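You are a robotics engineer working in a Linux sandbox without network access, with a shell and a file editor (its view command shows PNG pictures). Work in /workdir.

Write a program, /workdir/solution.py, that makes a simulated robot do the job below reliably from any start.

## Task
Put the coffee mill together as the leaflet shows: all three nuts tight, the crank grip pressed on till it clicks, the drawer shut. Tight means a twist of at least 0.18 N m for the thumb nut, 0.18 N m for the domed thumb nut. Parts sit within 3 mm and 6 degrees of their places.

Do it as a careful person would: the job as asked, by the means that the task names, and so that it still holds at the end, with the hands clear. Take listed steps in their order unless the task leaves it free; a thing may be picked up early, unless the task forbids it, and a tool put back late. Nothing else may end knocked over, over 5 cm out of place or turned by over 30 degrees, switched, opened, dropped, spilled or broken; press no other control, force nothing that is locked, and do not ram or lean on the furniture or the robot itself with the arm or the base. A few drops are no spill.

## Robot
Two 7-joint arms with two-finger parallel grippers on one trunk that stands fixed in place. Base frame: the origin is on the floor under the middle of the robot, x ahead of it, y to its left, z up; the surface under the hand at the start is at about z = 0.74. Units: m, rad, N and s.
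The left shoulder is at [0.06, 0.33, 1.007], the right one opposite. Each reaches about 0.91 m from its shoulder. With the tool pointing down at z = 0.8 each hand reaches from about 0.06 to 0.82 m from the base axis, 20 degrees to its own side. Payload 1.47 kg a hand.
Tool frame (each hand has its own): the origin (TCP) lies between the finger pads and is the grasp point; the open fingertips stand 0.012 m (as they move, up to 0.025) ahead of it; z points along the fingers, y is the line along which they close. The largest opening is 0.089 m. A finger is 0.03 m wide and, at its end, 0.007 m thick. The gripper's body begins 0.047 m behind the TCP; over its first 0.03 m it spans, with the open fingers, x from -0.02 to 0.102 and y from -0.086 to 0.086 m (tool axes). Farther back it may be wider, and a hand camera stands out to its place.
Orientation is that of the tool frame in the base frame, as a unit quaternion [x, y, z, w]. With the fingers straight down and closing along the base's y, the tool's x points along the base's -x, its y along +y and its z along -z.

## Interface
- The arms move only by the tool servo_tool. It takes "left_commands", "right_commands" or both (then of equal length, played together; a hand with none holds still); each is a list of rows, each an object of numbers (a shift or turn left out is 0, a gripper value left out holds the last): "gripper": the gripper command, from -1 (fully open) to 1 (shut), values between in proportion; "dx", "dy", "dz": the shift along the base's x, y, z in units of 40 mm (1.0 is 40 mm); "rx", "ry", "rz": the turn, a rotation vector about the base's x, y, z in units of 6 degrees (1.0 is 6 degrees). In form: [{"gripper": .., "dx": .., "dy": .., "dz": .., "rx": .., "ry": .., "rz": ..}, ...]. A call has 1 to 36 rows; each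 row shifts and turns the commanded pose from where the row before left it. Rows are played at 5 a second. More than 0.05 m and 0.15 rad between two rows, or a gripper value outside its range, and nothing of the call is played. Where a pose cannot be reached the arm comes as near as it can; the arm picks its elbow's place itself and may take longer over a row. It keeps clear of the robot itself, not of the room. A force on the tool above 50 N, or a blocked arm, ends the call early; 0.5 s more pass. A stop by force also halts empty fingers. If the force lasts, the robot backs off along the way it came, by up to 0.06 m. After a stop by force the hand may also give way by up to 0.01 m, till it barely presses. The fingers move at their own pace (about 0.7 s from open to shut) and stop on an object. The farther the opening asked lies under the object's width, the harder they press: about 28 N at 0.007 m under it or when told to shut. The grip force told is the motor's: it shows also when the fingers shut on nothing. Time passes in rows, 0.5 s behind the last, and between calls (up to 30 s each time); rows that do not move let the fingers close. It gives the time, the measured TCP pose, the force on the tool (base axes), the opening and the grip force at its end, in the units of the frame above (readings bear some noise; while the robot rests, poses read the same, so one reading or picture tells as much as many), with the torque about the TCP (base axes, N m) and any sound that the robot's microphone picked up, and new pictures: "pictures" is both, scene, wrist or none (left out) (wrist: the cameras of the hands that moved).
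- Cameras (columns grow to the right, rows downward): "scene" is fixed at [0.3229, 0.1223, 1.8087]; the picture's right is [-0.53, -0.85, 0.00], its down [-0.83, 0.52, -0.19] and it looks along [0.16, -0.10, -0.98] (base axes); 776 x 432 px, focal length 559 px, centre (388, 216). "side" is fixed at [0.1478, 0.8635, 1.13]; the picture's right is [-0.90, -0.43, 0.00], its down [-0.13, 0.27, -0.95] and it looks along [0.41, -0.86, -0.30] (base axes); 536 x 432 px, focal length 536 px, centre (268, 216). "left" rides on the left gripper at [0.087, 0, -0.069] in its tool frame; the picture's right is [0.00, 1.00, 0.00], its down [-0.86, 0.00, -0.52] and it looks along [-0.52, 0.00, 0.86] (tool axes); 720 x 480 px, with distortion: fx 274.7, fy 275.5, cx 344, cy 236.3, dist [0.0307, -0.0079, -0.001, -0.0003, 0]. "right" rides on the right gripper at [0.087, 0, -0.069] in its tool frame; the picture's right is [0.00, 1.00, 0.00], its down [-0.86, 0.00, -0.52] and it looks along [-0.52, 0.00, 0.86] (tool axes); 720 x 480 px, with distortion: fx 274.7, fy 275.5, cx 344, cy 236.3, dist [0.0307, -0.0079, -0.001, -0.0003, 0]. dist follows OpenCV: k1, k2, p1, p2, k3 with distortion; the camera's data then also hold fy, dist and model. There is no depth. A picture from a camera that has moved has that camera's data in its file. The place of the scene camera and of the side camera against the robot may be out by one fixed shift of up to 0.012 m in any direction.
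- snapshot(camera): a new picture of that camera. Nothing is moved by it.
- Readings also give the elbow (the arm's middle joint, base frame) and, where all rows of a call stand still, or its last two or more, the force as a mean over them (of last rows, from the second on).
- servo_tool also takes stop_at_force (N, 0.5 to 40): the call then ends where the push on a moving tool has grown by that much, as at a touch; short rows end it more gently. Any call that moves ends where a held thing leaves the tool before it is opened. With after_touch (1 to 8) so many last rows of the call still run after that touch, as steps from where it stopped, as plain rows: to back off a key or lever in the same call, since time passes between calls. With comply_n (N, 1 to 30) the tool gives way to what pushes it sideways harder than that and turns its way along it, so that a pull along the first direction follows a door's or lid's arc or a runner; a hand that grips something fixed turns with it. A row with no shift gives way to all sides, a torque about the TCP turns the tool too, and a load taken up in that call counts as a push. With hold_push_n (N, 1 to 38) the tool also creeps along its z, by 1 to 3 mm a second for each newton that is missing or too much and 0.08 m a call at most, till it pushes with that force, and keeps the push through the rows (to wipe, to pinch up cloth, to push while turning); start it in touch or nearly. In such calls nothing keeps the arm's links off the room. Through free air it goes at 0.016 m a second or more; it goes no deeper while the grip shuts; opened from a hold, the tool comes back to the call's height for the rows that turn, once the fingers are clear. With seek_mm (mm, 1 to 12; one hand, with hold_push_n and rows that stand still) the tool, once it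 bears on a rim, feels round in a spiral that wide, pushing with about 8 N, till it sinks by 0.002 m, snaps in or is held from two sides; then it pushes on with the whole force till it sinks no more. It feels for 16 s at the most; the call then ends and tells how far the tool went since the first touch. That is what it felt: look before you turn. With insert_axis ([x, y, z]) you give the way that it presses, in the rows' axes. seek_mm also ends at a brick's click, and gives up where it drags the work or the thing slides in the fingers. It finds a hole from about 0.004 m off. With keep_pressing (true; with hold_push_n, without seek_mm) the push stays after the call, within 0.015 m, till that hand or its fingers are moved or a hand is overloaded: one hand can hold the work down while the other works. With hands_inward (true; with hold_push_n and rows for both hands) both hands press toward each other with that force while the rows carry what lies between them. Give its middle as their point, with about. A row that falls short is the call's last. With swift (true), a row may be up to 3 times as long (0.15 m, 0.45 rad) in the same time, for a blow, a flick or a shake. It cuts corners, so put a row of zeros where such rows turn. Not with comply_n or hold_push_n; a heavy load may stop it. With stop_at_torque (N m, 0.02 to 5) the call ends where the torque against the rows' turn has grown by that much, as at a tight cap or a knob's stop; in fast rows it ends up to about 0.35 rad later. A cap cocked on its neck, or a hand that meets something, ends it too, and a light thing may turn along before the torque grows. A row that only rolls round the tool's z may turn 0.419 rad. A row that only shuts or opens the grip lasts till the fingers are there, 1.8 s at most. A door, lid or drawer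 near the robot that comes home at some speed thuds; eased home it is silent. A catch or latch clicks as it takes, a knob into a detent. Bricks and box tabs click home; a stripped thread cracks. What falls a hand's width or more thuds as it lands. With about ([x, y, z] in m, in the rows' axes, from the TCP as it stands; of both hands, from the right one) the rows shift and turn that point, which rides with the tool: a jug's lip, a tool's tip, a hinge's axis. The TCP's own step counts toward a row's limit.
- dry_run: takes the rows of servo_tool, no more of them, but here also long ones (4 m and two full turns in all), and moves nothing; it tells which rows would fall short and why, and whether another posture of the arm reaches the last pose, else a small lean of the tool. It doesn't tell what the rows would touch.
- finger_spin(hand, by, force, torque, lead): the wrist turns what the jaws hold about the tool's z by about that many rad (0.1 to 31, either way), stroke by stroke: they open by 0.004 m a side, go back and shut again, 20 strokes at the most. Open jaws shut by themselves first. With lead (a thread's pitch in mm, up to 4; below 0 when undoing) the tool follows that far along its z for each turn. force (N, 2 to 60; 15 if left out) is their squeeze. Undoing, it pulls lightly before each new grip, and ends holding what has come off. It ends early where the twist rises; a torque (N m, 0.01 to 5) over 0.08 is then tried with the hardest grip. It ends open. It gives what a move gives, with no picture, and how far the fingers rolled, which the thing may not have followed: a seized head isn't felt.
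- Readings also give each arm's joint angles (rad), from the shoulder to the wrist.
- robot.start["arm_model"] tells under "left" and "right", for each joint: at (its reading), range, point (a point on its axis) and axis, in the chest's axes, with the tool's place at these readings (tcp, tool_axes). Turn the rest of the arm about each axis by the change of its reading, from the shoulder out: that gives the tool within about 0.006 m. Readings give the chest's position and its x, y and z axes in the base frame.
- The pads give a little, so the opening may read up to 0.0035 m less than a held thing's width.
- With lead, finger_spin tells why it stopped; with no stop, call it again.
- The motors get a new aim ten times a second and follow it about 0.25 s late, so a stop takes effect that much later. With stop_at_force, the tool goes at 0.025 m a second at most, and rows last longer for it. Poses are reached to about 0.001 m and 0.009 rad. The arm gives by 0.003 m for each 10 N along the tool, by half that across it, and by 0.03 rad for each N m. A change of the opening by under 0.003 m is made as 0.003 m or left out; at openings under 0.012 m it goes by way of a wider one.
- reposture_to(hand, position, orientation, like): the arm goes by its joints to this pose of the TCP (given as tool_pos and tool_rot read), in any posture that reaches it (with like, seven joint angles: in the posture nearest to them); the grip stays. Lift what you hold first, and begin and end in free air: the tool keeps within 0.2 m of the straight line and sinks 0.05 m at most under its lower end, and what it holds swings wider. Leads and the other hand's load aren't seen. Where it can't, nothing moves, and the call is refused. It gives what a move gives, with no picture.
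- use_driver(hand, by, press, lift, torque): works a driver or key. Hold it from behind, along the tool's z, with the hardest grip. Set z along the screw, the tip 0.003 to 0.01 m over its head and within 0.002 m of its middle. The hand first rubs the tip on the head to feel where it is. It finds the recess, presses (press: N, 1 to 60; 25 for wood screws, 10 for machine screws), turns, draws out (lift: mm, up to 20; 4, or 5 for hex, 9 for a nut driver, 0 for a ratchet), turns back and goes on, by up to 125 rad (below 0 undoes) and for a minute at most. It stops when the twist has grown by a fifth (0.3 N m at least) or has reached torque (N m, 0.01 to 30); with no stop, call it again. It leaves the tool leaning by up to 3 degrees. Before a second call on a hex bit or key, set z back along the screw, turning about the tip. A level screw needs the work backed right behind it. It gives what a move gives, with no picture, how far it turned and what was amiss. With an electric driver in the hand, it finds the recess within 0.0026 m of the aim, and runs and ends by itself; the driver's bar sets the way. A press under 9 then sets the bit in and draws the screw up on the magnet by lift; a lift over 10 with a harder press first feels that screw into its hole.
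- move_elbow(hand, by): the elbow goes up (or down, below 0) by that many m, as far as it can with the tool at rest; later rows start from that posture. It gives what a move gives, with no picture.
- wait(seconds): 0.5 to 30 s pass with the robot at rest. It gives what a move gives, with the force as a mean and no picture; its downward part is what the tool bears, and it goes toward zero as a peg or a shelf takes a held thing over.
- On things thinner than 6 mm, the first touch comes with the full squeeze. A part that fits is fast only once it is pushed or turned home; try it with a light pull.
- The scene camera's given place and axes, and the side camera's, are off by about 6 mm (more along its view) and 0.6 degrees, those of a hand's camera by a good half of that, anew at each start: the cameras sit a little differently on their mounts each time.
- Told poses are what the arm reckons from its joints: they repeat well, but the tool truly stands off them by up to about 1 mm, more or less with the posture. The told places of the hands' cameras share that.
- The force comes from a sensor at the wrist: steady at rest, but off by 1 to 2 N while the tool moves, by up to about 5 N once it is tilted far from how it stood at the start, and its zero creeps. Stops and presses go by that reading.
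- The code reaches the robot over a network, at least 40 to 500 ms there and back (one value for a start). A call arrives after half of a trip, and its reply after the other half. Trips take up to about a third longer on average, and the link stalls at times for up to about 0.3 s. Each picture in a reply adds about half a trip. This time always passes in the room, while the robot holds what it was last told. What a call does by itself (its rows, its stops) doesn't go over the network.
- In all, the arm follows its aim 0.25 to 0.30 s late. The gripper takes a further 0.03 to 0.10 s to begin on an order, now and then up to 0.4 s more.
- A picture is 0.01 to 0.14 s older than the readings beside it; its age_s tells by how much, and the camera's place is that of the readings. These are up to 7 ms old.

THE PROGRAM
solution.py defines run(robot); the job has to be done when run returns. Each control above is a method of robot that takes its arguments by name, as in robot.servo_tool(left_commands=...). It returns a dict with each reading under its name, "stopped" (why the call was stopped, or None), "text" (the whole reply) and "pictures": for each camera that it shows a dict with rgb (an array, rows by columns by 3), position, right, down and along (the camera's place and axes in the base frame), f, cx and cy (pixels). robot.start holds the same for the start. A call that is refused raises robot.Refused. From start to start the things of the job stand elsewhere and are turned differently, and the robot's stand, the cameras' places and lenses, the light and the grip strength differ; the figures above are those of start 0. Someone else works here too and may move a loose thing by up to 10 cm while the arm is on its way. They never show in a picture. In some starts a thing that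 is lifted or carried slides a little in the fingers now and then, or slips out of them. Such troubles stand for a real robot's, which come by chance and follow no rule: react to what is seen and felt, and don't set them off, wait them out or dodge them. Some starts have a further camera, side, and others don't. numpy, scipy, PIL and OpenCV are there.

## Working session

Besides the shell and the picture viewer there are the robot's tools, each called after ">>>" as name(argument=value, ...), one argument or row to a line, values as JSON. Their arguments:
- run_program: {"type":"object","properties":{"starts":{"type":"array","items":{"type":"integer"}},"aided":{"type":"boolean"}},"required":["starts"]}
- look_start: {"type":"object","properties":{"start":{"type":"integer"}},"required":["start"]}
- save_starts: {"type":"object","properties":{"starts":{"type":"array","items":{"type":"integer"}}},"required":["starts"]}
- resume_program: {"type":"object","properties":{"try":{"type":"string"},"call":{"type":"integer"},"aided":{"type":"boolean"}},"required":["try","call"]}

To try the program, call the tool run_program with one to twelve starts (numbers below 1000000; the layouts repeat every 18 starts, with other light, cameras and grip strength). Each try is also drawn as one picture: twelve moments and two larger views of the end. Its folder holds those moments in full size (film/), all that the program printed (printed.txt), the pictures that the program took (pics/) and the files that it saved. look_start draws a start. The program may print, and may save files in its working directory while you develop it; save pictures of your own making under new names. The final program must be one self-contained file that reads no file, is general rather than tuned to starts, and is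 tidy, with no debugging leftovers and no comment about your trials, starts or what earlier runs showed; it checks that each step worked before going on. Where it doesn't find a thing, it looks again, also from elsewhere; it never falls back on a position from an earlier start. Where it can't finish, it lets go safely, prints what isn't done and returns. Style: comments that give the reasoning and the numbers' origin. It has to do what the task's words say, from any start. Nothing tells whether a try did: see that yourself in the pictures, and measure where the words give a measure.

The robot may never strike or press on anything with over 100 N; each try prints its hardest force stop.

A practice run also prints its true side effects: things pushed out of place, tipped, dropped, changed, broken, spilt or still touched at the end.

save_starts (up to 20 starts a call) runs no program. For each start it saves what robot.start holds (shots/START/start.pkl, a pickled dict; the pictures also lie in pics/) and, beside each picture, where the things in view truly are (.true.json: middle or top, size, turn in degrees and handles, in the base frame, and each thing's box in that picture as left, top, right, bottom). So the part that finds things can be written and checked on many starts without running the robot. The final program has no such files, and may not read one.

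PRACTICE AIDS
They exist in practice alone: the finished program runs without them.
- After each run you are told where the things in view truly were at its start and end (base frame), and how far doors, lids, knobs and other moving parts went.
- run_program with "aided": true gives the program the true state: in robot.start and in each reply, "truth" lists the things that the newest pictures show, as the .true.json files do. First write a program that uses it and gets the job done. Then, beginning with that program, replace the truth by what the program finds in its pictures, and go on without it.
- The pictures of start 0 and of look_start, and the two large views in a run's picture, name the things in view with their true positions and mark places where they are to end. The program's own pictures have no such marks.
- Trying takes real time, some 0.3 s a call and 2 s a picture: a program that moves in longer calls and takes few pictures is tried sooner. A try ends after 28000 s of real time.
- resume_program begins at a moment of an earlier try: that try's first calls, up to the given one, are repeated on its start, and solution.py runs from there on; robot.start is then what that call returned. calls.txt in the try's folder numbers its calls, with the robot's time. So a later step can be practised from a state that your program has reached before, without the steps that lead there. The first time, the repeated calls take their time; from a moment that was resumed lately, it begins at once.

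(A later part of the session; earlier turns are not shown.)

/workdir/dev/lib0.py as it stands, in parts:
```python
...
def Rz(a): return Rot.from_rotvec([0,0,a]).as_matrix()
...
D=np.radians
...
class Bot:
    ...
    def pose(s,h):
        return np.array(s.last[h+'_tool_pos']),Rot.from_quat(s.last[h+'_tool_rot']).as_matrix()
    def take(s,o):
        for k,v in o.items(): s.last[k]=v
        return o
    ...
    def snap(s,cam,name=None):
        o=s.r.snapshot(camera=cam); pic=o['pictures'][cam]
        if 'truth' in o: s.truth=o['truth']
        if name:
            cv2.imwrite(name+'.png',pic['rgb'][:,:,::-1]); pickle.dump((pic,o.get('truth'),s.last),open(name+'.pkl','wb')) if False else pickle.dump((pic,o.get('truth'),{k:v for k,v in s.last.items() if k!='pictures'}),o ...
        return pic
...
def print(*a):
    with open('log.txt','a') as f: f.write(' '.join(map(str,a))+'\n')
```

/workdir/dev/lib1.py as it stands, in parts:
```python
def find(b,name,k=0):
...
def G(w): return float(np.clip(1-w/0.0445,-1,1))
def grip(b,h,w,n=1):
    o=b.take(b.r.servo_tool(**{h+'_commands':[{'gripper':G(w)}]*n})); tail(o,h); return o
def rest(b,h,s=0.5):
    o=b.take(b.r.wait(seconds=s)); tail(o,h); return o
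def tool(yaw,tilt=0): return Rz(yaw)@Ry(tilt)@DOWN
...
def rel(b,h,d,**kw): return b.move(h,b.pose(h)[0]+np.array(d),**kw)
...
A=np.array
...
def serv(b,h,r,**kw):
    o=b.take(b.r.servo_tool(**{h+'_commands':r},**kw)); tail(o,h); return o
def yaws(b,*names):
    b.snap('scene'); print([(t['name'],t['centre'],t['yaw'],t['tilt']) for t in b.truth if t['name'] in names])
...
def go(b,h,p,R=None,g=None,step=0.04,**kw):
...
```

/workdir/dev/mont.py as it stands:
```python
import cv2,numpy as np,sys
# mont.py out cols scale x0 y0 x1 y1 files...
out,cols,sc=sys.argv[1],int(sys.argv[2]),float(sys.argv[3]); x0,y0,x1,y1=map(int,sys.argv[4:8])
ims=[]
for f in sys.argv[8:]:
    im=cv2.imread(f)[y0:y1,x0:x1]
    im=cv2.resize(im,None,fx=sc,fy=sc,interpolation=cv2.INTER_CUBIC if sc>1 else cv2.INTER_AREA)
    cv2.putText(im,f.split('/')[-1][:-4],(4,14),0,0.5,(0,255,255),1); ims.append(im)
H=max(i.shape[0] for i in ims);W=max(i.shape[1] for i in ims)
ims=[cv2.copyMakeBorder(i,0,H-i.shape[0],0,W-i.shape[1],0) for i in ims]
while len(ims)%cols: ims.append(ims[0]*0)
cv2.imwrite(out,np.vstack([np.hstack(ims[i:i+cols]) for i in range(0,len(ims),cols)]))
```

```bash
cd /workdir; cat dev/e2.py; cat runs/021_start3/log.txt | cut -c1-260; tail -5 runs/020_start3/calls.txt; cat dev/rect.py
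```

```text
def run(robot):
    b=Bot(robot); h='left'
    c,a=find(b,'coffee mill body'); s,da=find(b,'grounds drawer')
    loc=A([-0.041,-0.024,0]); p=s+Rz(da)@loc; p[2]=0.92
    go(b,h,p,tool(da+D(90)),g=G(0.024)); p[2]=0.83; go(b,h,p); b.snap(h,'s0'); p[2]=0.797; go(b,h,p,stop_at_force=4); grip(b,h,0); b.snap(h,'s1')
    z0=b.pose(h)[0][2]
    p[2]=0.9; go(b,h,p); rest(b,h); yaws(b,'grounds drawer')
    def at(y,z): q=c+Rz(a)@(loc+A([0,y,0])); q[2]=z0-0.748+z; return q
    go(b,h,at(-0.16,0.87),tool(a+D(90))); go(b,h,at(-0.145,0.756)); b.snap(h,'s2'); yaws(b,'grounds drawer')
    go(b,h,at(-0.062,0.756),stop_at_force=4); b.snap(h,'s3');yaws(b,'grounds drawer','coffee mill body')
    rel(b,h,[0,0,-0.008],stop_at_force=2); yaws(b,'grounds drawer')
    grip(b,h,0.02); rel(b,h,[0,0,0.05]); yaws(b,'grounds drawer')
    def pt(y,z): q=c+Rz(a)@A([0,y,0]); q[2]=z; return q
    go(b,h,pt(-0.17,0.85),g=G(0.04)); go(b,h,pt(-0.17,0.795)); b.snap(h,'s4')
    go(b,h,pt(-0.10,0.795),stop_at_force=4); yaws(b,'grounds drawer','coffee mill body')
    for k in range(12):
        serv(b,h,[{'dy':-0.05}]); yaws(b,'grounds drawer','coffee mill body')
    go(b,h,pt(-0.15,0.795)); b.snap(h,'s5'); rel(b,h,[0,0,0.2])
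truth coffee mill body [0.532, 0.12, 0.791] 179.0 0 [0.74, 0.842]
truth grounds drawer [0.625, 0.41, 0.772] -70.0 0 [0.748, 0.796]
left to [0.5884 0.4403 0.92  ] err [ 0.5 -0.3 -0.3] [ 0.3 -0.3  0.1] F [0.0, -0.1, 0.1] []
left to [0.5884 0.4403 0.83  ] err [ 0.8 -0.2  1.1] [-0.1  0.1 -0. ] F [-0.1, 0.0, 0.0] []
left to [0.5884 0.4403 0.797 ] err [-0.4 -0.6  0.6] [-0.   0.1  0. ] F [-0.3, -0.1, 0.2] []
   > 573.3 None [0.5885, 0.4407, 0.7978] F [-0.4, 0.0, 0.5] T [0.05, -0.11, -0.01] w 0.0041 25.6 {"left joints allow a turn about the tool's z of": [0.698, -6.283]}
left to [0.5884 0.4403 0.9   ] err [-0.2 -0.6 -0.1] [0.1 0.1 0. ] F [0.2, -0.2, -0.6] []
   > 575.7 None [0.5881, 0.4395, 0.8996] F [0.0, -0.1, -0.9] T [0.03, 0.02, 0.0] w 0.0041 26.0 {}
[('grounds drawer', [0.625, 0.409, 0.874], -70.0, 0)]
left to [0.5762 0.3033 0.9198] err [0.8 1.6 1.4] [0.1 0.1 0. ] F [0.1, 0.1, -1.0] []
left to [0.5759 0.2883 0.8058] err [1.7 1.6 6.7] [ 0.2 -0.4 -0. ] F [-1.8, 2.2, 10.9] []
[('grounds drawer', [0.536, 0.268, 0.788], 179.0, 0)]
stopped stopped in row 1 (left hand): the force on the tool changed by as much as was asked; the commanded pose now lies on the row's line, as far along as the tool got
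left to [0.5745 0.2053 0.8058] err [ 3. 83.  6.] [0.1 0.1 0. ] F [-0.2, 0.3, 0.8] []
[('coffee mill body', [0.532, 0.12, 0.791], 179.0, 0), ('grounds drawer', [0.536, 0.267, 0.788], 179.0, 1)]
stopped stopped in row 1 (left hand): the force on the tool changed by as much as was asked; the commanded pose now lies on the row's line, as far along as the tool got
left to [0.5775 0.2883 0.8038] err [ 0.1 -0.3  8. ] [ 0.2 -0.2  0.1] F [-0.4, -0.2, 0.8] T [0.0, -0.03, 0.0] w 0.0041 t 586.2
[('grounds drawer', [0.536, 0.267, 0.788], 179.0, 1)]
   > 587.2 None [0.5776, 0.2881, 0.8118] F [-0.1, -0.2, 0.0] T [0.04, -0.03, 0.0] w 0.02 0.0 {"left joints allow a turn about the tool's z of": [5.411, -1.396]}
left to [0.5776 0.2881 0.8618] err [ 0.2  0.1 -0.5] [0. 0. 0.] F [-0.2, -0.2, -0.3] T [0.04, -0.05, 0.0] w 0.02 t 588.2
[('grounds drawer', [0.533, 0.268, 0.782], 178.0, 13)]
left to [0.535 0.29  0.85 ] err [0.  0.1 0.4] [-0.  -0.2 -0. ] F [-0.1, -0.1, 0.0] []
left to [0.535 0.29  0.795] err [ 0.2 -1.1  0.4] [0.1 0.1 0. ] F [0.1, 0.0, -0.1] []
left to [0.5337 0.22   0.795 ] err [ 0.1  0.9 -0.5] [0. 0. 0.] F [-0.2, 0.1, -0.3] []
[('coffee mill body', [0.532, 0.12, 0.791], 179.0, 0), ('grounds drawer', [0.534, 0.267, 0.782], 178.0, 13)]
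   > 594.5 None [0.5335, 0.2188, 0.7944] F [0.2, 0.6, -0.1] T [-0.05, -0.01, -0.01] w 0.04 0.1 {"left joints allow a turn about the tool's z of": [5.585, -1.222]}
[('coffee mill body', [0.532, 0.12, 0.791], 179.0, 0), ('grounds drawer', [0.534, 0.266, 0.782], 178.0, 13)]
   > 595.4 None [0.5337, 0.2172, 0.7946] F [0.2, 0.2, -0.3] T [0.02, 0.0, 0.0] w 0.04 0.1 {"left joints allow a turn about the tool's z of": [5.585, -1.222]}
[('coffee mill body', [0.532, 0.12, 0.791], 179.0, 0), ('grounds drawer', [0.534, 0.265, 0.782], 178.0, 13)]
   > 596.2 None [0.5334, 0.2149, 0.7944] F [0.0, 0.5, -0.1] T [-0.06, -0.01, 0.0] w 0.04 0.0 {"left joints allow a turn about the tool's z of": [5.585, -1.222]}
[('coffee mill body', [0.532, 0.12, 0.791], 179.0, 0), ('grounds drawer', [0.534, 0.262, 0.781], 178.0, 12)]
   > 597.1 None [0.5335, 0.2134, 0.7944] F [0.1, 0.4, -0.2] T [-0.03, -0.02, 0.0] w 0.04 0.2 {"left joints allow a turn about the tool's z of": [5.585, -1.222]}
[('coffee mill body', [0.532, 0.12, 0.791], 179.0, 0), ('grounds drawer', [0.534, 0.261, 0.781], 178.0, 13)]
   > 598.0 None [0.5343, 0.2105, 0.7944] F [-0.1, 0.0, -0.3] T [0.0, -0.04, 0.0] w 0.04 0.0 {"left joints allow a turn about the tool's z of": [5.585, -1.222]}
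[('coffee mill body', [0.532, 0.12, 0.791], 179.0, 0), ('grounds drawer', [0.535, 0.257, 0.781], 178.0, 13)]
   > 598.8 None [0.5342, 0.2091, 0.7945] F [-0.2, 0.2, -0.1] T [0.01, -0.02, 0.0] w 0.04 0.1 {"left joints allow a turn about the tool's z of": [5.585, -1.222]}
[('coffee mill body', [0.532, 0.12, 0.791], 179.0, 0), ('grounds drawer', [0.535, 0.256, 0.781], 178.0, 13)]
   > 599.7 None [0.5342, 0.2089, 0.7945] F [0.0, 3.4, 0.3] T [0.07, -0.03, -0.02] w 0.04 0.1 {"left joints allow a turn about the tool's z of": [5.585, -1.222]}
[('coffee mill body', [0.532, 0.12, 0.791], 179.0, 0), ('grounds drawer', [0.535, 0.256, 0.781], 178.0, 13)]
   > 600.5 None [0.5342, 0.2069, 0.7945] F [0.1, 3.4, 0.2] T [0.02, 0.01, -0.02] w 0.04 0.1 {"left joints allow a turn about the tool's z of": [5.585, -1.222]}
[('coffee mill body', [0.532, 0.12, 0.791], 179.0, 0), ('grounds drawer', [0.535, 0.252, 0.788], 176.0, 19)]
   > 601.4 None [0.5344, 0.205, 0.7943] F [-0.5, 3.8, 0.3] T [0.02, -0.03, -0.04] w 0.04 0.1 {"left joints allow a turn about the tool's z of": [5.585, -1.222]}
[('coffee mill body', [0.532, 0.12, 0.791], 179.0, 0), ('grounds drawer', [0.535, 0.248, 0.794], 175.0, 24)]
   > 602.3 None [0.5344, 0.205, 0.7943] F [-0.4, 7.2, 1.0] T [-0.03, -0.04, -0.11] w 0.04 0.7 {"left joints allow a turn about the tool's z of": [5.585, -1.222]}
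[('coffee mill body', [0.532, 0.12, 0.791], 179.0, 0), ('grounds drawer', [0.535, 0.248, 0.794], 175.0, 24)]
   > 603.1 None [0.5345, 0.205, 0.7943] F [-1.5, 9.4, 1.7] T [-0.08, -0.03, -0.16] w 0.04 0.5 {"left joints allow a turn about the tool's z of": [5.585, -1.222]}
[('coffee mill body', [0.532, 0.12, 0.791], 179.0, 0), ('grounds drawer', [0.535, 0.248, 0.794], 175.0, 24)]
   > 604.0 None [0.5346, 0.2033, 0.7946] F [-0.8, 10.0, 0.3] T [-0.1, -0.07, -0.14] w 0.04 0.0 {"left joints allow a turn about the tool's z of": [5.585, -1.222]}
[('coffee mill body', [0.532, 0.119, 0.791], 179.0, 0), ('grounds drawer', [0.535, 0.247, 0.794], 176.0, 23)]
left to [0.5346 0.27   0.795 ] err [-0.6 -6.9  0.1] [-0.2 -0.1 -0.3] F [-0.4, -0.2, -0.2] []
left to [0.534  0.2631 0.9951] err [-0.2  0.4 -0.9] [ 0.2 -0.   0.1] F [-0.1, 0.2, -0.2] T [-0.02, -0.04, 0.0] w 0.04 t 607.7
414 561.9 s servo_tool
415 561.9 s snapshot
416 563.4 s servo_tool
417 565.8 s servo_tool
418 565.8 s snapshot
import sys,glob; sys.path.insert(0,'/workdir/dev')
from cam import *
ref=pickle.load(open('/workdir/dev/cal_ref.pkl','rb'))
def fixof(s,h):
    for (d,hh),x in ref.items():
        if d.endswith(f'start{s}') and hh==h: return x
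def rect(v,o,ex,ey,xr,yr,sc,grid=5,gam=0.75):
    a,b=np.meshgrid(np.arange(xr[0]*sc,xr[1]*sc)/sc,-np.arange(-yr[1]*sc,-yr[0]*sc)/sc)
    X=np.array(o)+(a[...,None]*np.array(ex)+b[...,None]*np.array(ey))/1000
    uv=v.proj(X).astype(np.float32); im=cv2.remap(v.rgb[:,:,::-1],uv[...,0],uv[...,1],cv2.INTER_CUBIC); im=((im/255.)**gam*255).astype(np.uint8)
    ov=im.copy()
    for x in range(-200,200,grid): cv2.line(ov,(int((x-xr[0])*sc),0),(int((x-xr[0])*sc),9999),(0,0,255) if x==0 else (255,255,0) if x%(2*grid)==0 else (255,0,0),1)
    for y in range(-200,200,grid): cv2.line(ov,(0,int((yr[1]-y)*sc)),(9999,int((yr[1]-y)*sc)),(0,0,255) if y==0 else (255,255,0) if y%(2*grid)==0 else (255,0,0),1)
    return cv2.addWeighted(im,0.7,ov,0.3,0)
def axisplane(v,c,ax):
    ax=np.array(ax,float)/np.linalg.norm(ax); n=np.cross(ax,v.p-c); return ax,n/np.linalg.norm(n)
def stack(ims,cols):
    H=max(i.shape[0] for i in ims);W=max(i.shape[1] for i in ims)
    ims=[cv2.copyMakeBorder(i,0,H-i.shape[0]+3,0,W-i.shape[1]+3,0) for i in ims]
    while len(ims)%cols: ims.append(ims[0]*0)
    return np.vstack([np.hstack(ims[i:i+cols]) for i in range(0,len(ims),cols)])
def tri(obs):
    A=0;b=0
    for v,uv in obs:
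        r=v.rays([uv])[0]; r/=np.linalg.norm(r); M=np.eye(3)-np.outer(r,r); A=A+M; b=b+M@v.p
    return np.linalg.solve(A,b)
```

View /workdir/start0/pics/000_scene.png

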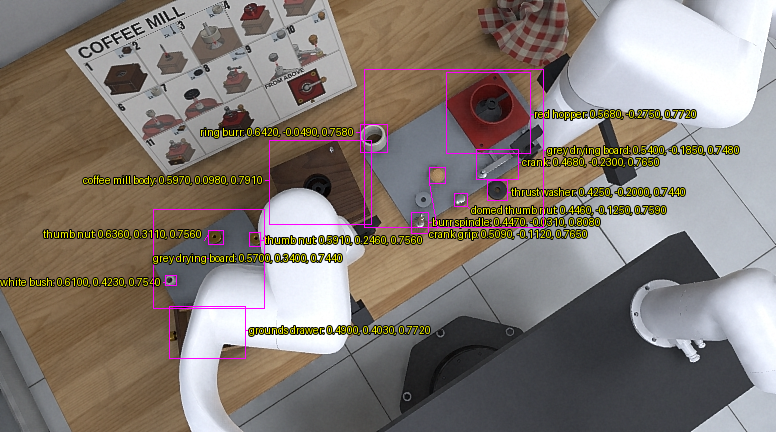

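```bash
cd /workdir; cat > dev/e2.py <<'EOF'
def run(robot):
    b=Bot(robot); h='left'
    b.snap('scene'); print([(t['name'],t['centre']) for t in b.truth if 'nut' in t['name']])
    n=[A(t['centre']) for t in b.truth if t['name']=='thumb nut' and t['centre'][2]<0.8][0]
    go(b,h,[n[0],n[1],0.95],tool(D(90)),g=G(0.045)); go(b,h,[n[0],n[1],0.777]); grip(b,h,0); rel(b,h,[0,0,0.15]); go(b,h,[0.42,0.42,0.93]); go(b,h,[0.42,0.42,0.771]); grip(b,h,0.045); rel(b,h,[0,0,0.15])
    c,a=find(b,'coffee mill body'); s,da=find(b,'grounds drawer')
    loc=A([-0.041,-0.024,0]); p=s+Rz(da)@loc; p[2]=0.92
    go(b,h,p,tool(da+D(90)),g=G(0.024)); p[2]=0.83; go(b,h,p); p[2]=0.797; go(b,h,p,stop_at_force=4); grip(b,h,0); b.snap(h,'s1')
    z0=b.pose(h)[0][2]
    p[2]=0.9; go(b,h,p); rest(b,h); yaws(b,'grounds drawer')
    def at(y,z): q=c+Rz(a)@(loc+A([0,y,0])); q[2]=z0-0.748+z; return q
    go(b,h,at(-0.16,0.87),tool(a+D(90))); go(b,h,at(-0.145,0.756)); b.snap(h,'s2'); yaws(b,'grounds drawer')
    go(b,h,at(-0.062,0.756),stop_at_force=4); b.snap(h,'s3');yaws(b,'grounds drawer','coffee mill body')
    rel(b,h,[0,0,-0.008],stop_at_force=2); yaws(b,'grounds drawer')
    grip(b,h,0.02); rel(b,h,[0,0,0.05]); yaws(b,'grounds drawer')
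    def pt(y,z): q=c+Rz(a)@A([0,y,0]); q[2]=z; return q
    go(b,h,pt(-0.17,0.85),g=G(0.04)); go(b,h,pt(-0.17,0.795)); b.snap(h,'s4')
    go(b,h,pt(-0.10,0.795),stop_at_force=4); yaws(b,'grounds drawer','coffee mill body')
    for k in range(14):
        serv(b,h,[{'dy':-0.05}]); yaws(b,'grounds drawer','coffee mill body')
    go(b,h,pt(-0.15,0.795)); b.snap(h,'s5'); rel(b,h,[0,0,0.2])
EOF
cat dev/lib0.py dev/lib1.py dev/e2.py > solution.py
```

```text
(no output)
```

>>> resume_program(
  try="020_start3",
  call=418,
  aided=true,
)

```text
start 3: the program ran to its end; ended at 624 s after 67 calls; force stops 0; side effects: none; picture: runs/022_start3/film.png
truly, at the start (base frame, m): coffee mill body middle [0.604, 0.097, 0.791], turned 167.0 degrees; burr spindle middle [0.464, -0.033, 0.808], turned -80.0 degrees; ring burr middle [0.577, -0.044, 0.76], turned 65.0 degrees; red hopper middle [0.541, -0.295, 0.772], turned -96.0 degrees; white bush middle [0.5, 0.443, 0.754], turned 64.0 degrees; thrust washer middle [0.575, -0.168, 0.752], turned -96.0 degrees; crank middle [0.454, -0.279, 0.764], turned -96.0 degrees; grounds drawer middle [0.625, 0.41, 0.772], turned -70.0 degrees; thumb nut middle [0.507, 0.385, 0.756], turned -12.0 degrees; thumb nut middle [0.575, 0.282, 0.756], turned -13.0 degrees; domed thumb nut middle [0.508, -0.16, 0.759], turned -100.0 degrees; crank grip middle [0.446, -0.192, 0.765], turned -10.0 degrees; grey drying board middle [0.522, -0.203, 0.748], turned -96.0 degrees
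truly, at the end (base frame, m): coffee mill body middle [0.532, 0.115, 0.791], turned 179.0 degrees; burr spindle middle [0.532, 0.114, 0.864], turned -168.0 degrees; ring burr middle [0.532, 0.115, 0.824], turned 64.0 degrees; red hopper middle [0.531, 0.114, 0.85], turned 179.0 degrees; white bush middle [0.532, 0.114, 0.88], turned 65.0 degrees; thrust washer middle [0.531, 0.114, 0.89], turned -97.0 degrees; crank middle [0.524, 0.072, 0.903], turned -100.0 degrees; grounds drawer middle [0.532, 0.136, 0.777], turned 179.0 degrees; thumb nut middle [0.585, 0.166, 0.839], turned -31.0 degrees; thumb nut middle [0.421, 0.421, 0.748], turned -15.0 degrees; domed thumb nut middle [0.531, 0.113, 0.923], turned 162.0 degrees; crank grip middle [0.516, 0.029, 0.914], turned -14.0 degrees; grey drying board middle [0.566, 0.366, 0.744], turned -79.0 degrees; grey drying board middle [0.522, -0.203, 0.748], turned -96.0 degrees; coffee mill leaflet middle [0.842, 0.028, 0.873], turned -97.0 degrees; red napkin middle [0.708, -0.471, 0.761], its own corners [[0.713, -0.452, 0.741], [0.804, -0.495, 0.742], [0.772, -0.39, 0.741], [0.607, -0.434, 0.741]], 33% lying open
```

```bash
cd /workdir; sed -e 's/{"left joints allow[^}]*}/ /' -e "s/coffee mill //; s/grounds //" runs/022_start3/log.txt | tail -n +10 | cut -c1-170; python dev/mont.py view/a.png 3 0.6 0 0 720 480 runs/022_start3/s[1-5].png
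```

```text
truth body [0.532, 0.12, 0.791] 179.0 0 [0.74, 0.842]
truth drawer [0.625, 0.41, 0.772] -70.0 0 [0.748, 0.796]
left to [0.5884 0.4403 0.92  ] err [0.4 0.8 0.7] [0.2 0.4 0.3] F [-0.5, 0.0, 0.2] []
left to [0.5884 0.4403 0.83  ] err [-0.7 -0.1 -0.2] [ 0.1 -0.3 -0.2] F [0.0, 0.0, 0.2] []
left to [0.5884 0.4403 0.797 ] err [-0.  -0.5  0.1] [ 0.  -0.1 -0. ] F [-0.3, 0.2, -0.4] []
   > 584.9 None [0.5881, 0.4397, 0.7978] F [-0.4, -0.5, -0.1] T [0.03, -0.02, -0.02] w 0.0041 26.0  
left to [0.5884 0.4403 0.9   ] err [ 1.3 -0.3 -0.5] [-0.   0.1  0. ] F [0.1, 0.0, -1.0] []
   > 588.0 None [0.5897, 0.4402, 0.8991] F [-0.1, 0.0, -1.2] T [0.03, 0.0, 0.0] w 0.0041 26.0 {}
[('drawer', [0.627, 0.409, 0.873], -70.0, 0)]
left to [0.5762 0.3033 0.9198] err [ 1.8 -0.8  0. ] [ 0.2 -0.1  0. ] F [-0.2, 0.3, -0.9] []
left to [0.5759 0.2883 0.8058] err [0.3 0.  0.5] [-0.1 -0.1 -0. ] F [0.1, 0.5, -0.5] []
[('drawer', [0.534, 0.265, 0.78], 179.0, 1)]
left to [0.5745 0.2053 0.8058] err [-0.6 -0.1 -0.7] [0. 0. 0.] F [0.4, 0.1, -0.8] []
[('body', [0.532, 0.12, 0.791], 179.0, 0), ('drawer', [0.532, 0.182, 0.779], 179.0, 1)]
stopped stopped in row 1 (left hand): the force on the tool changed by as much as was asked; the commanded pose now lies on the row's line, as far along as the tool got
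left to [0.5739 0.2052 0.7971] err [ 0.  -0.1  6.3] [0.1 0.1 0. ] F [0.3, 0.2, -1.1] T [-0.01, -0.04, 0.02] w 0.0041 t 601.3
[('drawer', [0.532, 0.182, 0.777], 179.0, 0)]
   > 602.4 None [0.574, 0.2051, 0.8035] F [0.1, 0.0, -0.1] T [0.0, -0.01, 0.0] w 0.02 0.1  
left to [0.574  0.2051 0.8535] err [-0.6  0.8  0.5] [ 0.   0.  -0.2] F [-0.4, -0.1, -0.4] T [0.02, -0.07, 0.0] w 0.02 t 603.3
[('drawer', [0.532, 0.182, 0.777], 179.0, 0)]
left to [0.535 0.29  0.85 ] err [-0.4 -0.5  0.1] [-0.2 -0.2 -0. ] F [0.1, -0.2, -0.2] []
left to [0.535 0.29  0.795] err [ 1.1 -0.6  0.4] [0.2 0.2 0.2] F [-0.1, 0.3, 0.1] []
left to [0.5337 0.22   0.795 ] err [-0.3  0.2 -0.2] [ 0.   0.  -0.2] F [0.1, 0.1, -0.4] []
[('body', [0.532, 0.12, 0.791], 179.0, 0), ('drawer', [0.532, 0.156, 0.777], 179.0, 0)]
   > 609.9 None [0.5338, 0.2186, 0.7947] F [-0.1, -0.1, -0.4] T [0.03, -0.02, 0.0] w 0.04 0.0  
[('body', [0.532, 0.12, 0.791], 179.0, 0), ('drawer', [0.532, 0.156, 0.777], 179.0, 0)]
   > 610.8 None [0.5337, 0.2164, 0.7949] F [0.2, 0.4, 0.1] T [-0.01, -0.01, 0.01] w 0.04 0.7  
[('body', [0.532, 0.12, 0.791], 179.0, 0), ('drawer', [0.532, 0.153, 0.777], 179.0, 0)]
   > 611.6 None [0.533, 0.2142, 0.7949] F [-0.1, 0.2, -0.1] T [0.0, -0.05, 0.01] w 0.04 0.0  
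[('body', [0.532, 0.12, 0.791], 179.0, 0), ('drawer', [0.532, 0.151, 0.777], 179.0, 0)]
   > 612.5 None [0.5334, 0.2127, 0.7947] F [-0.3, 0.3, -0.2] T [-0.03, -0.07, 0.01] w 0.04 0.5  
[('body', [0.532, 0.12, 0.791], 179.0, 0), ('drawer', [0.532, 0.15, 0.777], 179.0, 0)]
   > 613.3 None [0.5332, 0.2101, 0.7949] F [0.1, 0.7, 0.0] T [-0.06, -0.03, 0.01] w 0.04 0.2  
[('body', [0.532, 0.12, 0.791], 179.0, 0), ('drawer', [0.532, 0.147, 0.777], 179.0, 0)]
   > 614.2 None [0.5333, 0.2084, 0.7948] F [0.1, 0.6, -0.3] T [-0.04, -0.03, 0.01] w 0.04 0.3  
[('body', [0.532, 0.12, 0.791], 179.0, 0), ('drawer', [0.532, 0.146, 0.777], 179.0, 0)]
   > 615.0 None [0.5331, 0.2061, 0.7947] F [0.3, 0.7, 0.1] T [-0.05, 0.0, 0.01] w 0.04 0.1  
[('body', [0.532, 0.12, 0.791], 179.0, 0), ('drawer', [0.532, 0.143, 0.777], 179.0, 0)]
   > 615.9 None [0.5333, 0.2049, 0.7947] F [0.4, 0.9, -0.4] T [-0.03, 0.0, 0.02] w 0.04 0.0  
[('body', [0.532, 0.12, 0.791], 179.0, 0), ('drawer', [0.532, 0.142, 0.777], 179.0, 0)]
   > 616.8 None [0.5334, 0.2048, 0.7947] F [-1.9, 5.2, 1.3] T [-0.13, -0.04, 0.0] w 0.04 0.1  
[('body', [0.532, 0.12, 0.791], 179.0, 0), ('drawer', [0.532, 0.142, 0.777], 179.0, 0)]
   > 617.6 None [0.5335, 0.2048, 0.7947] F [-2.1, 8.2, 1.8] T [-0.15, -0.04, -0.07] w 0.04 0.3  
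[('body', [0.532, 0.12, 0.791], 179.0, 0), ('drawer', [0.532, 0.142, 0.777], 179.0, 0)]
   > 618.5 None [0.5335, 0.2048, 0.7947] F [-1.1, 9.3, 1.4] T [-0.16, 0.0, -0.1] w 0.04 0.1  
[('body', [0.532, 0.12, 0.791], 179.0, 0), ('drawer', [0.532, 0.142, 0.777], 179.0, 0)]
   > 619.4 None [0.5336, 0.2047, 0.7946] F [-3.1, 13.6, 2.7] T [-0.24, -0.03, -0.2] w 0.04 0.6  
[('body', [0.532, 0.12, 0.791], 179.0, 0), ('drawer', [0.532, 0.142, 0.777], 179.0, 0)]
   > 620.2 None [0.534, 0.1992, 0.795] F [-1.2, 8.3, 1.4] T [-0.15, 0.0, -0.08] w 0.04 0.0  
[('body', [0.532, 0.115, 0.791], 179.0, 0), ('drawer', [0.532, 0.136, 0.777], 179.0, 0)]
   > 621.1 None [0.534, 0.1991, 0.7949] F [-0.2, 9.9, 1.2] T [-0.14, 0.03, -0.14] w 0.04 0.0  
[('body', [0.532, 0.115, 0.791], 179.0, 0), ('drawer', [0.532, 0.136, 0.777], 179.0, 0)]
left to [0.5346 0.27   0.795 ] err [-0.8 -7.3 -0.3] [-0.2 -0.2 -0.3] F [0.3, -0.2, -0.3] []
left to [0.5338 0.2627 0.9947] err [-0.3  0.2 -0.8] [0.  0.2 0.2] F [-0.2, -0.1, -0.8] T [0.0, -0.03, 0.0] w 0.04 t 623.8
```

View /workdir/view/a.png

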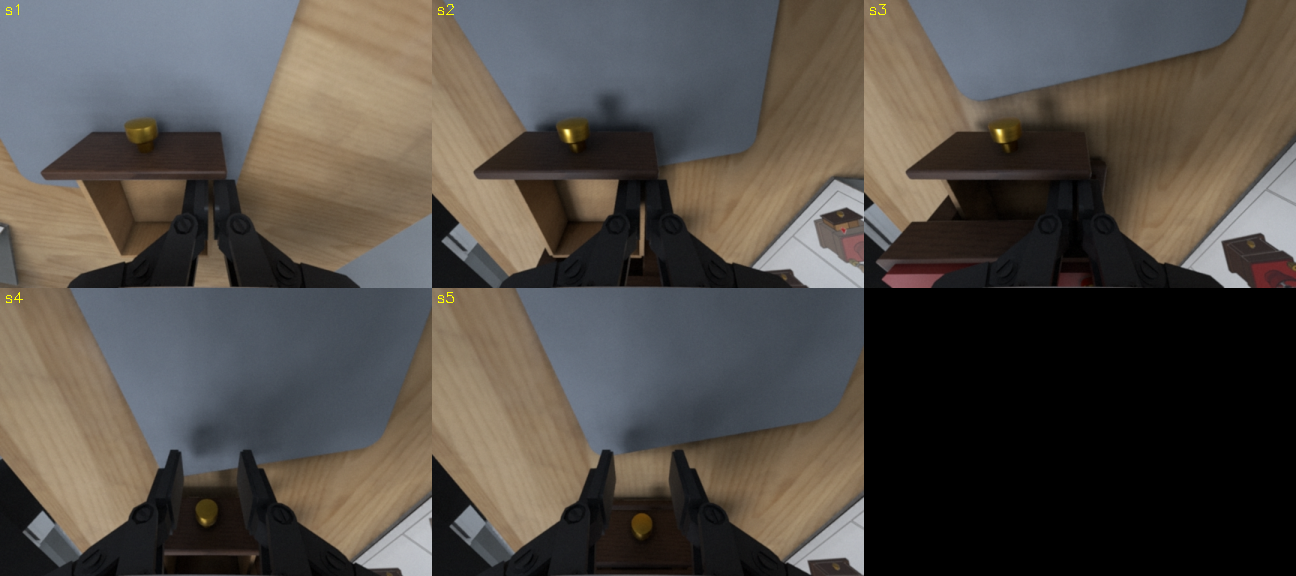

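```bash
cd /workdir; tail -2 runs/022_start3/calls.txt; cat > dev/e2.py <<'EOF'
def run(robot):
    b=Bot(robot); h='left'
    c,a=find(b,'coffee mill body')
    def pt(y,z): q=c+Rz(a)@A([0,y,0]); q[2]=z; return q
    go(b,h,pt(-0.14,0.88),tool(a+D(90),D(-20)),g=1); go(b,h,pt(-0.14,0.792)); b.snap(h,'s4')
    go(b,h,pt(-0.115,0.792),stop_at_force=4); yaws(b,'grounds drawer','coffee mill body')
    for k in range(12):
        o=serv(b,h,[{'dy':-0.035}]); yaws(b,'grounds drawer','coffee mill body')
        if o[h+'_wrist_force'][1]>9: break
    go(b,h,pt(-0.15,0.795)); b.snap(h,'s5'); rel(b,h,[0,0,0.2])
    go(b,h,pt(-0.14,0.86)+A([0.12,0,0]),tool(D(10),D(60))); b.snap(h,'s6')
EOF
cat dev/lib0.py dev/lib1.py dev/e2.py > solution.py
```

```text
484 622.2 s snapshot
485 623.8 s servo_tool
```

>>> resume_program(
  try="022_start3",
  call=485,
  aided=true,
)

```text
start 3: the program ran to its end; ended at 644 s after 28 calls; force stops 0; side effects: none; picture: runs/023_start3/film.png
truly, at the start (base frame, m): coffee mill body middle [0.604, 0.097, 0.791], turned 167.0 degrees; burr spindle middle [0.464, -0.033, 0.808], turned -80.0 degrees; ring burr middle [0.577, -0.044, 0.76], turned 65.0 degrees; red hopper middle [0.541, -0.295, 0.772], turned -96.0 degrees; white bush middle [0.5, 0.443, 0.754], turned 64.0 degrees; thrust washer middle [0.575, -0.168, 0.752], turned -96.0 degrees; crank middle [0.454, -0.279, 0.764], turned -96.0 degrees; grounds drawer middle [0.625, 0.41, 0.772], turned -70.0 degrees; thumb nut middle [0.507, 0.385, 0.756], turned -12.0 degrees; thumb nut middle [0.575, 0.282, 0.756], turned -13.0 degrees; domed thumb nut middle [0.508, -0.16, 0.759], turned -100.0 degrees; crank grip middle [0.446, -0.192, 0.765], turned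 -10.0 degrees; grey drying board middle [0.522, -0.203, 0.748], turned -96.0 degrees
truly, at the end (base frame, m): coffee mill body middle [0.532, 0.115, 0.791], turned 179.0 degrees; burr spindle middle [0.532, 0.114, 0.864], turned -168.0 degrees; ring burr middle [0.532, 0.115, 0.824], turned 64.0 degrees; red hopper middle [0.531, 0.114, 0.85], turned 179.0 degrees; white bush middle [0.532, 0.114, 0.88], turned 65.0 degrees; thrust washer middle [0.532, 0.114, 0.89], turned -97.0 degrees; crank middle [0.524, 0.072, 0.903], turned -100.0 degrees; grounds drawer middle [0.532, 0.136, 0.777], turned 179.0 degrees; thumb nut middle [0.585, 0.166, 0.839], turned -31.0 degrees; thumb nut middle [0.421, 0.421, 0.748], turned -15.0 degrees; domed thumb nut middle [0.531, 0.113, 0.923], turned 162.0 degrees; crank grip middle [0.516, 0.029, 0.914], turned -14.0 degrees; grey drying board middle [0.566, 0.366, 0.744], turned -79.0 degrees; grey drying board middle [0.522, -0.203, 0.748], turned -96.0 degrees; coffee mill leaflet middle [0.842, 0.028, 0.873], turned -97.0 degrees; red napkin middle [0.708, -0.471, 0.761], its own corners [[0.713, -0.452, 0.741], [0.804, -0.495, 0.742], [0.772, -0.39, 0.741], [0.607, -0.434, 0.741]], 33% lying open
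```

```bash
cd /workdir; sed -e 's/{"left joints allow[^}]*}/ /' -e "s/coffee mill //; s/grounds //" runs/023_start3/log.txt | cut -c1-150; python dev/mont.py view/a.png 3 0.6 0 0 720 480 runs/023_start3/s[4-6].png
```

```text
truth body [0.532, 0.115, 0.791] 179.0 0 [0.74, 0.842]
left to [0.5344 0.255  0.88  ] err [0.9 0.7 0.6] [0.1 0.4 0. ] F [0.0, 0.3, -0.5] []
left to [0.5344 0.255  0.792 ] err [-0.3 -0.2  0.4] [-0.1 -0.1 -0.1] F [-0.1, 0.1, 0.2] []
left to [0.534 0.23  0.792] err [-0.2 -0.4  0.1] [ 0.1 -0.1  0.1] F [0.1, 0.2, -0.1] []
[('body', [0.532, 0.115, 0.791], 179.0, 0), ('drawer', [0.532, 0.136, 0.777], 179.0, 0)]
   > 628.9 None [0.5343, 0.2284, 0.7921] F [0.3, 0.4, -0.4] T [-0.09, 0.04, -0.01] w 0.0 22.7  
[('body', [0.532, 0.115, 0.791], 179.0, 0), ('drawer', [0.532, 0.136, 0.777], 179.0, 0)]
   > 629.8 None [0.5336, 0.2275, 0.792] F [0.4, 0.2, -0.4] T [-0.05, 0.05, -0.02] w 0.0 22.4  
[('body', [0.532, 0.115, 0.791], 179.0, 0), ('drawer', [0.532, 0.136, 0.777], 179.0, 0)]
   > 630.6 None [0.5341, 0.2261, 0.7921] F [0.1, 0.2, -0.1] T [-0.05, 0.0, 0.0] w 0.0 23.2  
[('body', [0.532, 0.115, 0.791], 179.0, 0), ('drawer', [0.532, 0.136, 0.777], 179.0, 0)]
   > 631.5 None [0.5345, 0.2254, 0.7921] F [0.8, 1.7, -0.2] T [0.0, -0.01, 0.02] w 0.0 22.2  
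[('body', [0.532, 0.115, 0.791], 179.0, 0), ('drawer', [0.532, 0.136, 0.777], 179.0, 0)]
   > 632.4 None [0.5344, 0.2252, 0.7921] F [0.3, 4.4, -0.2] T [-0.01, -0.02, 0.01] w 0.0 22.6  
[('body', [0.532, 0.115, 0.791], 179.0, 0), ('drawer', [0.532, 0.136, 0.777], 179.0, 0)]
   > 633.2 None [0.5344, 0.2252, 0.7921] F [-1.4, 6.5, 2.3] T [0.0, 0.05, -0.05] w 0.0 22.8  
[('body', [0.532, 0.115, 0.791], 179.0, 0), ('drawer', [0.532, 0.136, 0.777], 179.0, 0)]
   > 634.1 None [0.5344, 0.2251, 0.7921] F [0.3, 7.3, -0.1] T [0.06, 0.03, -0.01] w 0.0 22.1  
[('body', [0.532, 0.115, 0.791], 179.0, 0), ('drawer', [0.532, 0.136, 0.777], 179.0, 0)]
   > 635.0 None [0.5344, 0.225, 0.7921] F [-1.5, 9.3, 2.4] T [0.07, 0.04, -0.05] w 0.0 22.5  
[('body', [0.532, 0.115, 0.791], 179.0, 0), ('drawer', [0.532, 0.136, 0.777], 179.0, 0)]
left to [0.5346 0.265  0.795 ] err [-0.3 -6.2 -0.5] [-0.4 -0.1 -0.2] F [0.0, -0.3, 0.0] []
left to [0.5343 0.2588 0.9945] err [-0.3  0.2  0.1] [ 0.2  0.1 -0.1] F [0.2, 0.0, -0.7] T [-0.04, 0.01, -0.01] w 0.0 t 637.7
left to [0.6544 0.255  0.86  ] err [-46.8   1.1  48.8] [69.4  2.2 65.2] F [0.2, 0.2, -0.3] [('left hand out of reach, approached as far as the arm can
```

View /workdir/runs/023_start3/film.png

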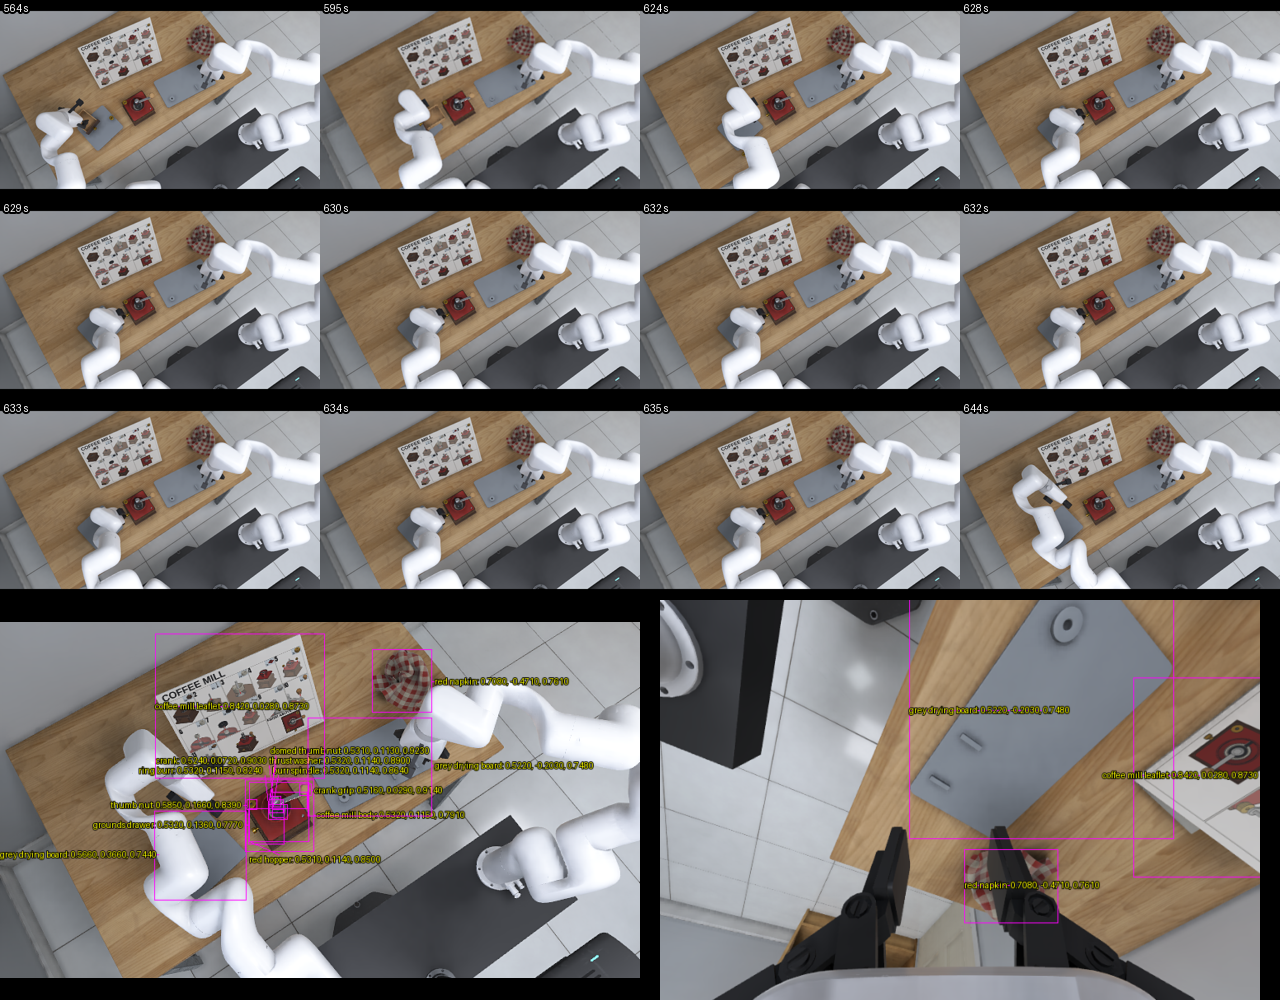

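```bash
cd /workdir; tail -2 runs/023_start3/calls.txt; cat > dev/e2.py <<'EOF'
def run(robot):
    b=Bot(robot); h='left'
    b.take(robot.reposture_to(hand=h,position=[0.44,0.33,1.0],orientation=list(Rot.from_matrix(tool(D(60))).as_quat()),like=[0.1,-0.39,-0.1,2.3,0,1.2,-1.57]))
    go(b,h,[0.41,0.2,1.0],tool(D(5),D(-25)),g=-1); go(b,h,[0.41,0.2,0.83]); b.snap(h,'s0')
    go(b,h,[0.41,0.2,0.80],tool(D(5),D(-35))); b.snap(h,'s1')
    go(b,h,[0.41,0.2,1.0]); go(b,h,[0.53,0.32,1.0],tool(D(-90),D(-25)));  go(b,h,[0.53,0.28,0.82]); b.snap(h,'s2')
EOF
cat dev/lib0.py dev/lib1.py dev/e2.py > solution.py
```

```text
512 644.2 s servo_tool
513 644.2 s snapshot
```

>>> resume_program(
  try="023_start3",
  call=511,
  aided=true,
)

```text
start 3: the program ran to its end; ended at 664 s after 11 calls; force stops 0; side effects: none; picture: runs/024_start3/film.png
truly, at the start (base frame, m): coffee mill body middle [0.604, 0.097, 0.791], turned 167.0 degrees; burr spindle middle [0.464, -0.033, 0.808], turned -80.0 degrees; ring burr middle [0.577, -0.044, 0.76], turned 65.0 degrees; red hopper middle [0.541, -0.295, 0.772], turned -96.0 degrees; white bush middle [0.5, 0.443, 0.754], turned 64.0 degrees; thrust washer middle [0.575, -0.168, 0.752], turned -96.0 degrees; crank middle [0.454, -0.279, 0.764], turned -96.0 degrees; grounds drawer middle [0.625, 0.41, 0.772], turned -70.0 degrees; thumb nut middle [0.507, 0.385, 0.756], turned -12.0 degrees; thumb nut middle [0.575, 0.282, 0.756], turned -13.0 degrees; domed thumb nut middle [0.508, -0.16, 0.759], turned -100.0 degrees; crank grip middle [0.446, -0.192, 0.765], turned -10.0 degrees; grey drying board middle [0.522, -0.203, 0.748], turned -96.0 degrees
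truly, at the end (base frame, m): coffee mill body middle [0.532, 0.115, 0.791], turned 179.0 degrees; burr spindle middle [0.532, 0.114, 0.864], turned -168.0 degrees; ring burr middle [0.532, 0.115, 0.824], turned 64.0 degrees; red hopper middle [0.531, 0.114, 0.85], turned 179.0 degrees; white bush middle [0.532, 0.114, 0.88], turned 65.0 degrees; thrust washer middle [0.532, 0.114, 0.89], turned -97.0 degrees; crank middle [0.524, 0.072, 0.903], turned -100.0 degrees; grounds drawer middle [0.532, 0.136, 0.777], turned 179.0 degrees; thumb nut middle [0.585, 0.166, 0.839], turned -31.0 degrees; thumb nut middle [0.421, 0.421, 0.748], turned -15.0 degrees; domed thumb nut middle [0.531, 0.113, 0.923], turned 162.0 degrees; crank grip middle [0.516, 0.029, 0.914], turned -14.0 degrees; grey drying board middle [0.566, 0.366, 0.744], turned -79.0 degrees; grey drying board middle [0.522, -0.203, 0.748], turned -96.0 degrees; coffee mill leaflet middle [0.842, 0.028, 0.873], turned -97.0 degrees; red napkin middle [0.708, -0.471, 0.761], its own corners [[0.713, -0.452, 0.741], [0.804, -0.495, 0.742], [0.772, -0.39, 0.741], [0.607, -0.434, 0.741]], 33% lying open
```

```bash
cd /workdir; cut -c1-150 runs/024_start3/log.txt ; python dev/mont.py view/a.png 2 1.0 0 0 720 480 runs/024_start3/s[0-2].png
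```

```text
left to [0.41 0.2  1.  ] err [-1.   0.  -0.3] [ 0.  -0.3 -0.2] F [0.2, -0.2, 0.1] []
left to [0.41 0.2  0.83] err [ 0.1  0.  -0.1] [0.2 0.1 0.2] F [0.0, -0.5, -0.1] []
left to [0.41 0.2  0.8 ] err [ 0.1 -0.4  0.3] [-0.1 -0.1 -0.1] F [-0.4, -0.3, -0.3] []
left to [0.41 0.2  1.  ] err [-0.5  1.2  0.1] [0.1 0.  0.1] F [-0.2, 0.9, -0.2] []
left to [0.53 0.32 1.  ] err [ 1.7 -1.4 -0.5] [ 0.3  0.1 -0. ] F [-0.2, 0.1, 0.3] []
left to [0.53 0.28 0.82] err [ 0.4 -0.6  0.8] [-0.  -0.1 -0.3] F [0.0, -0.2, -0.4] []
```

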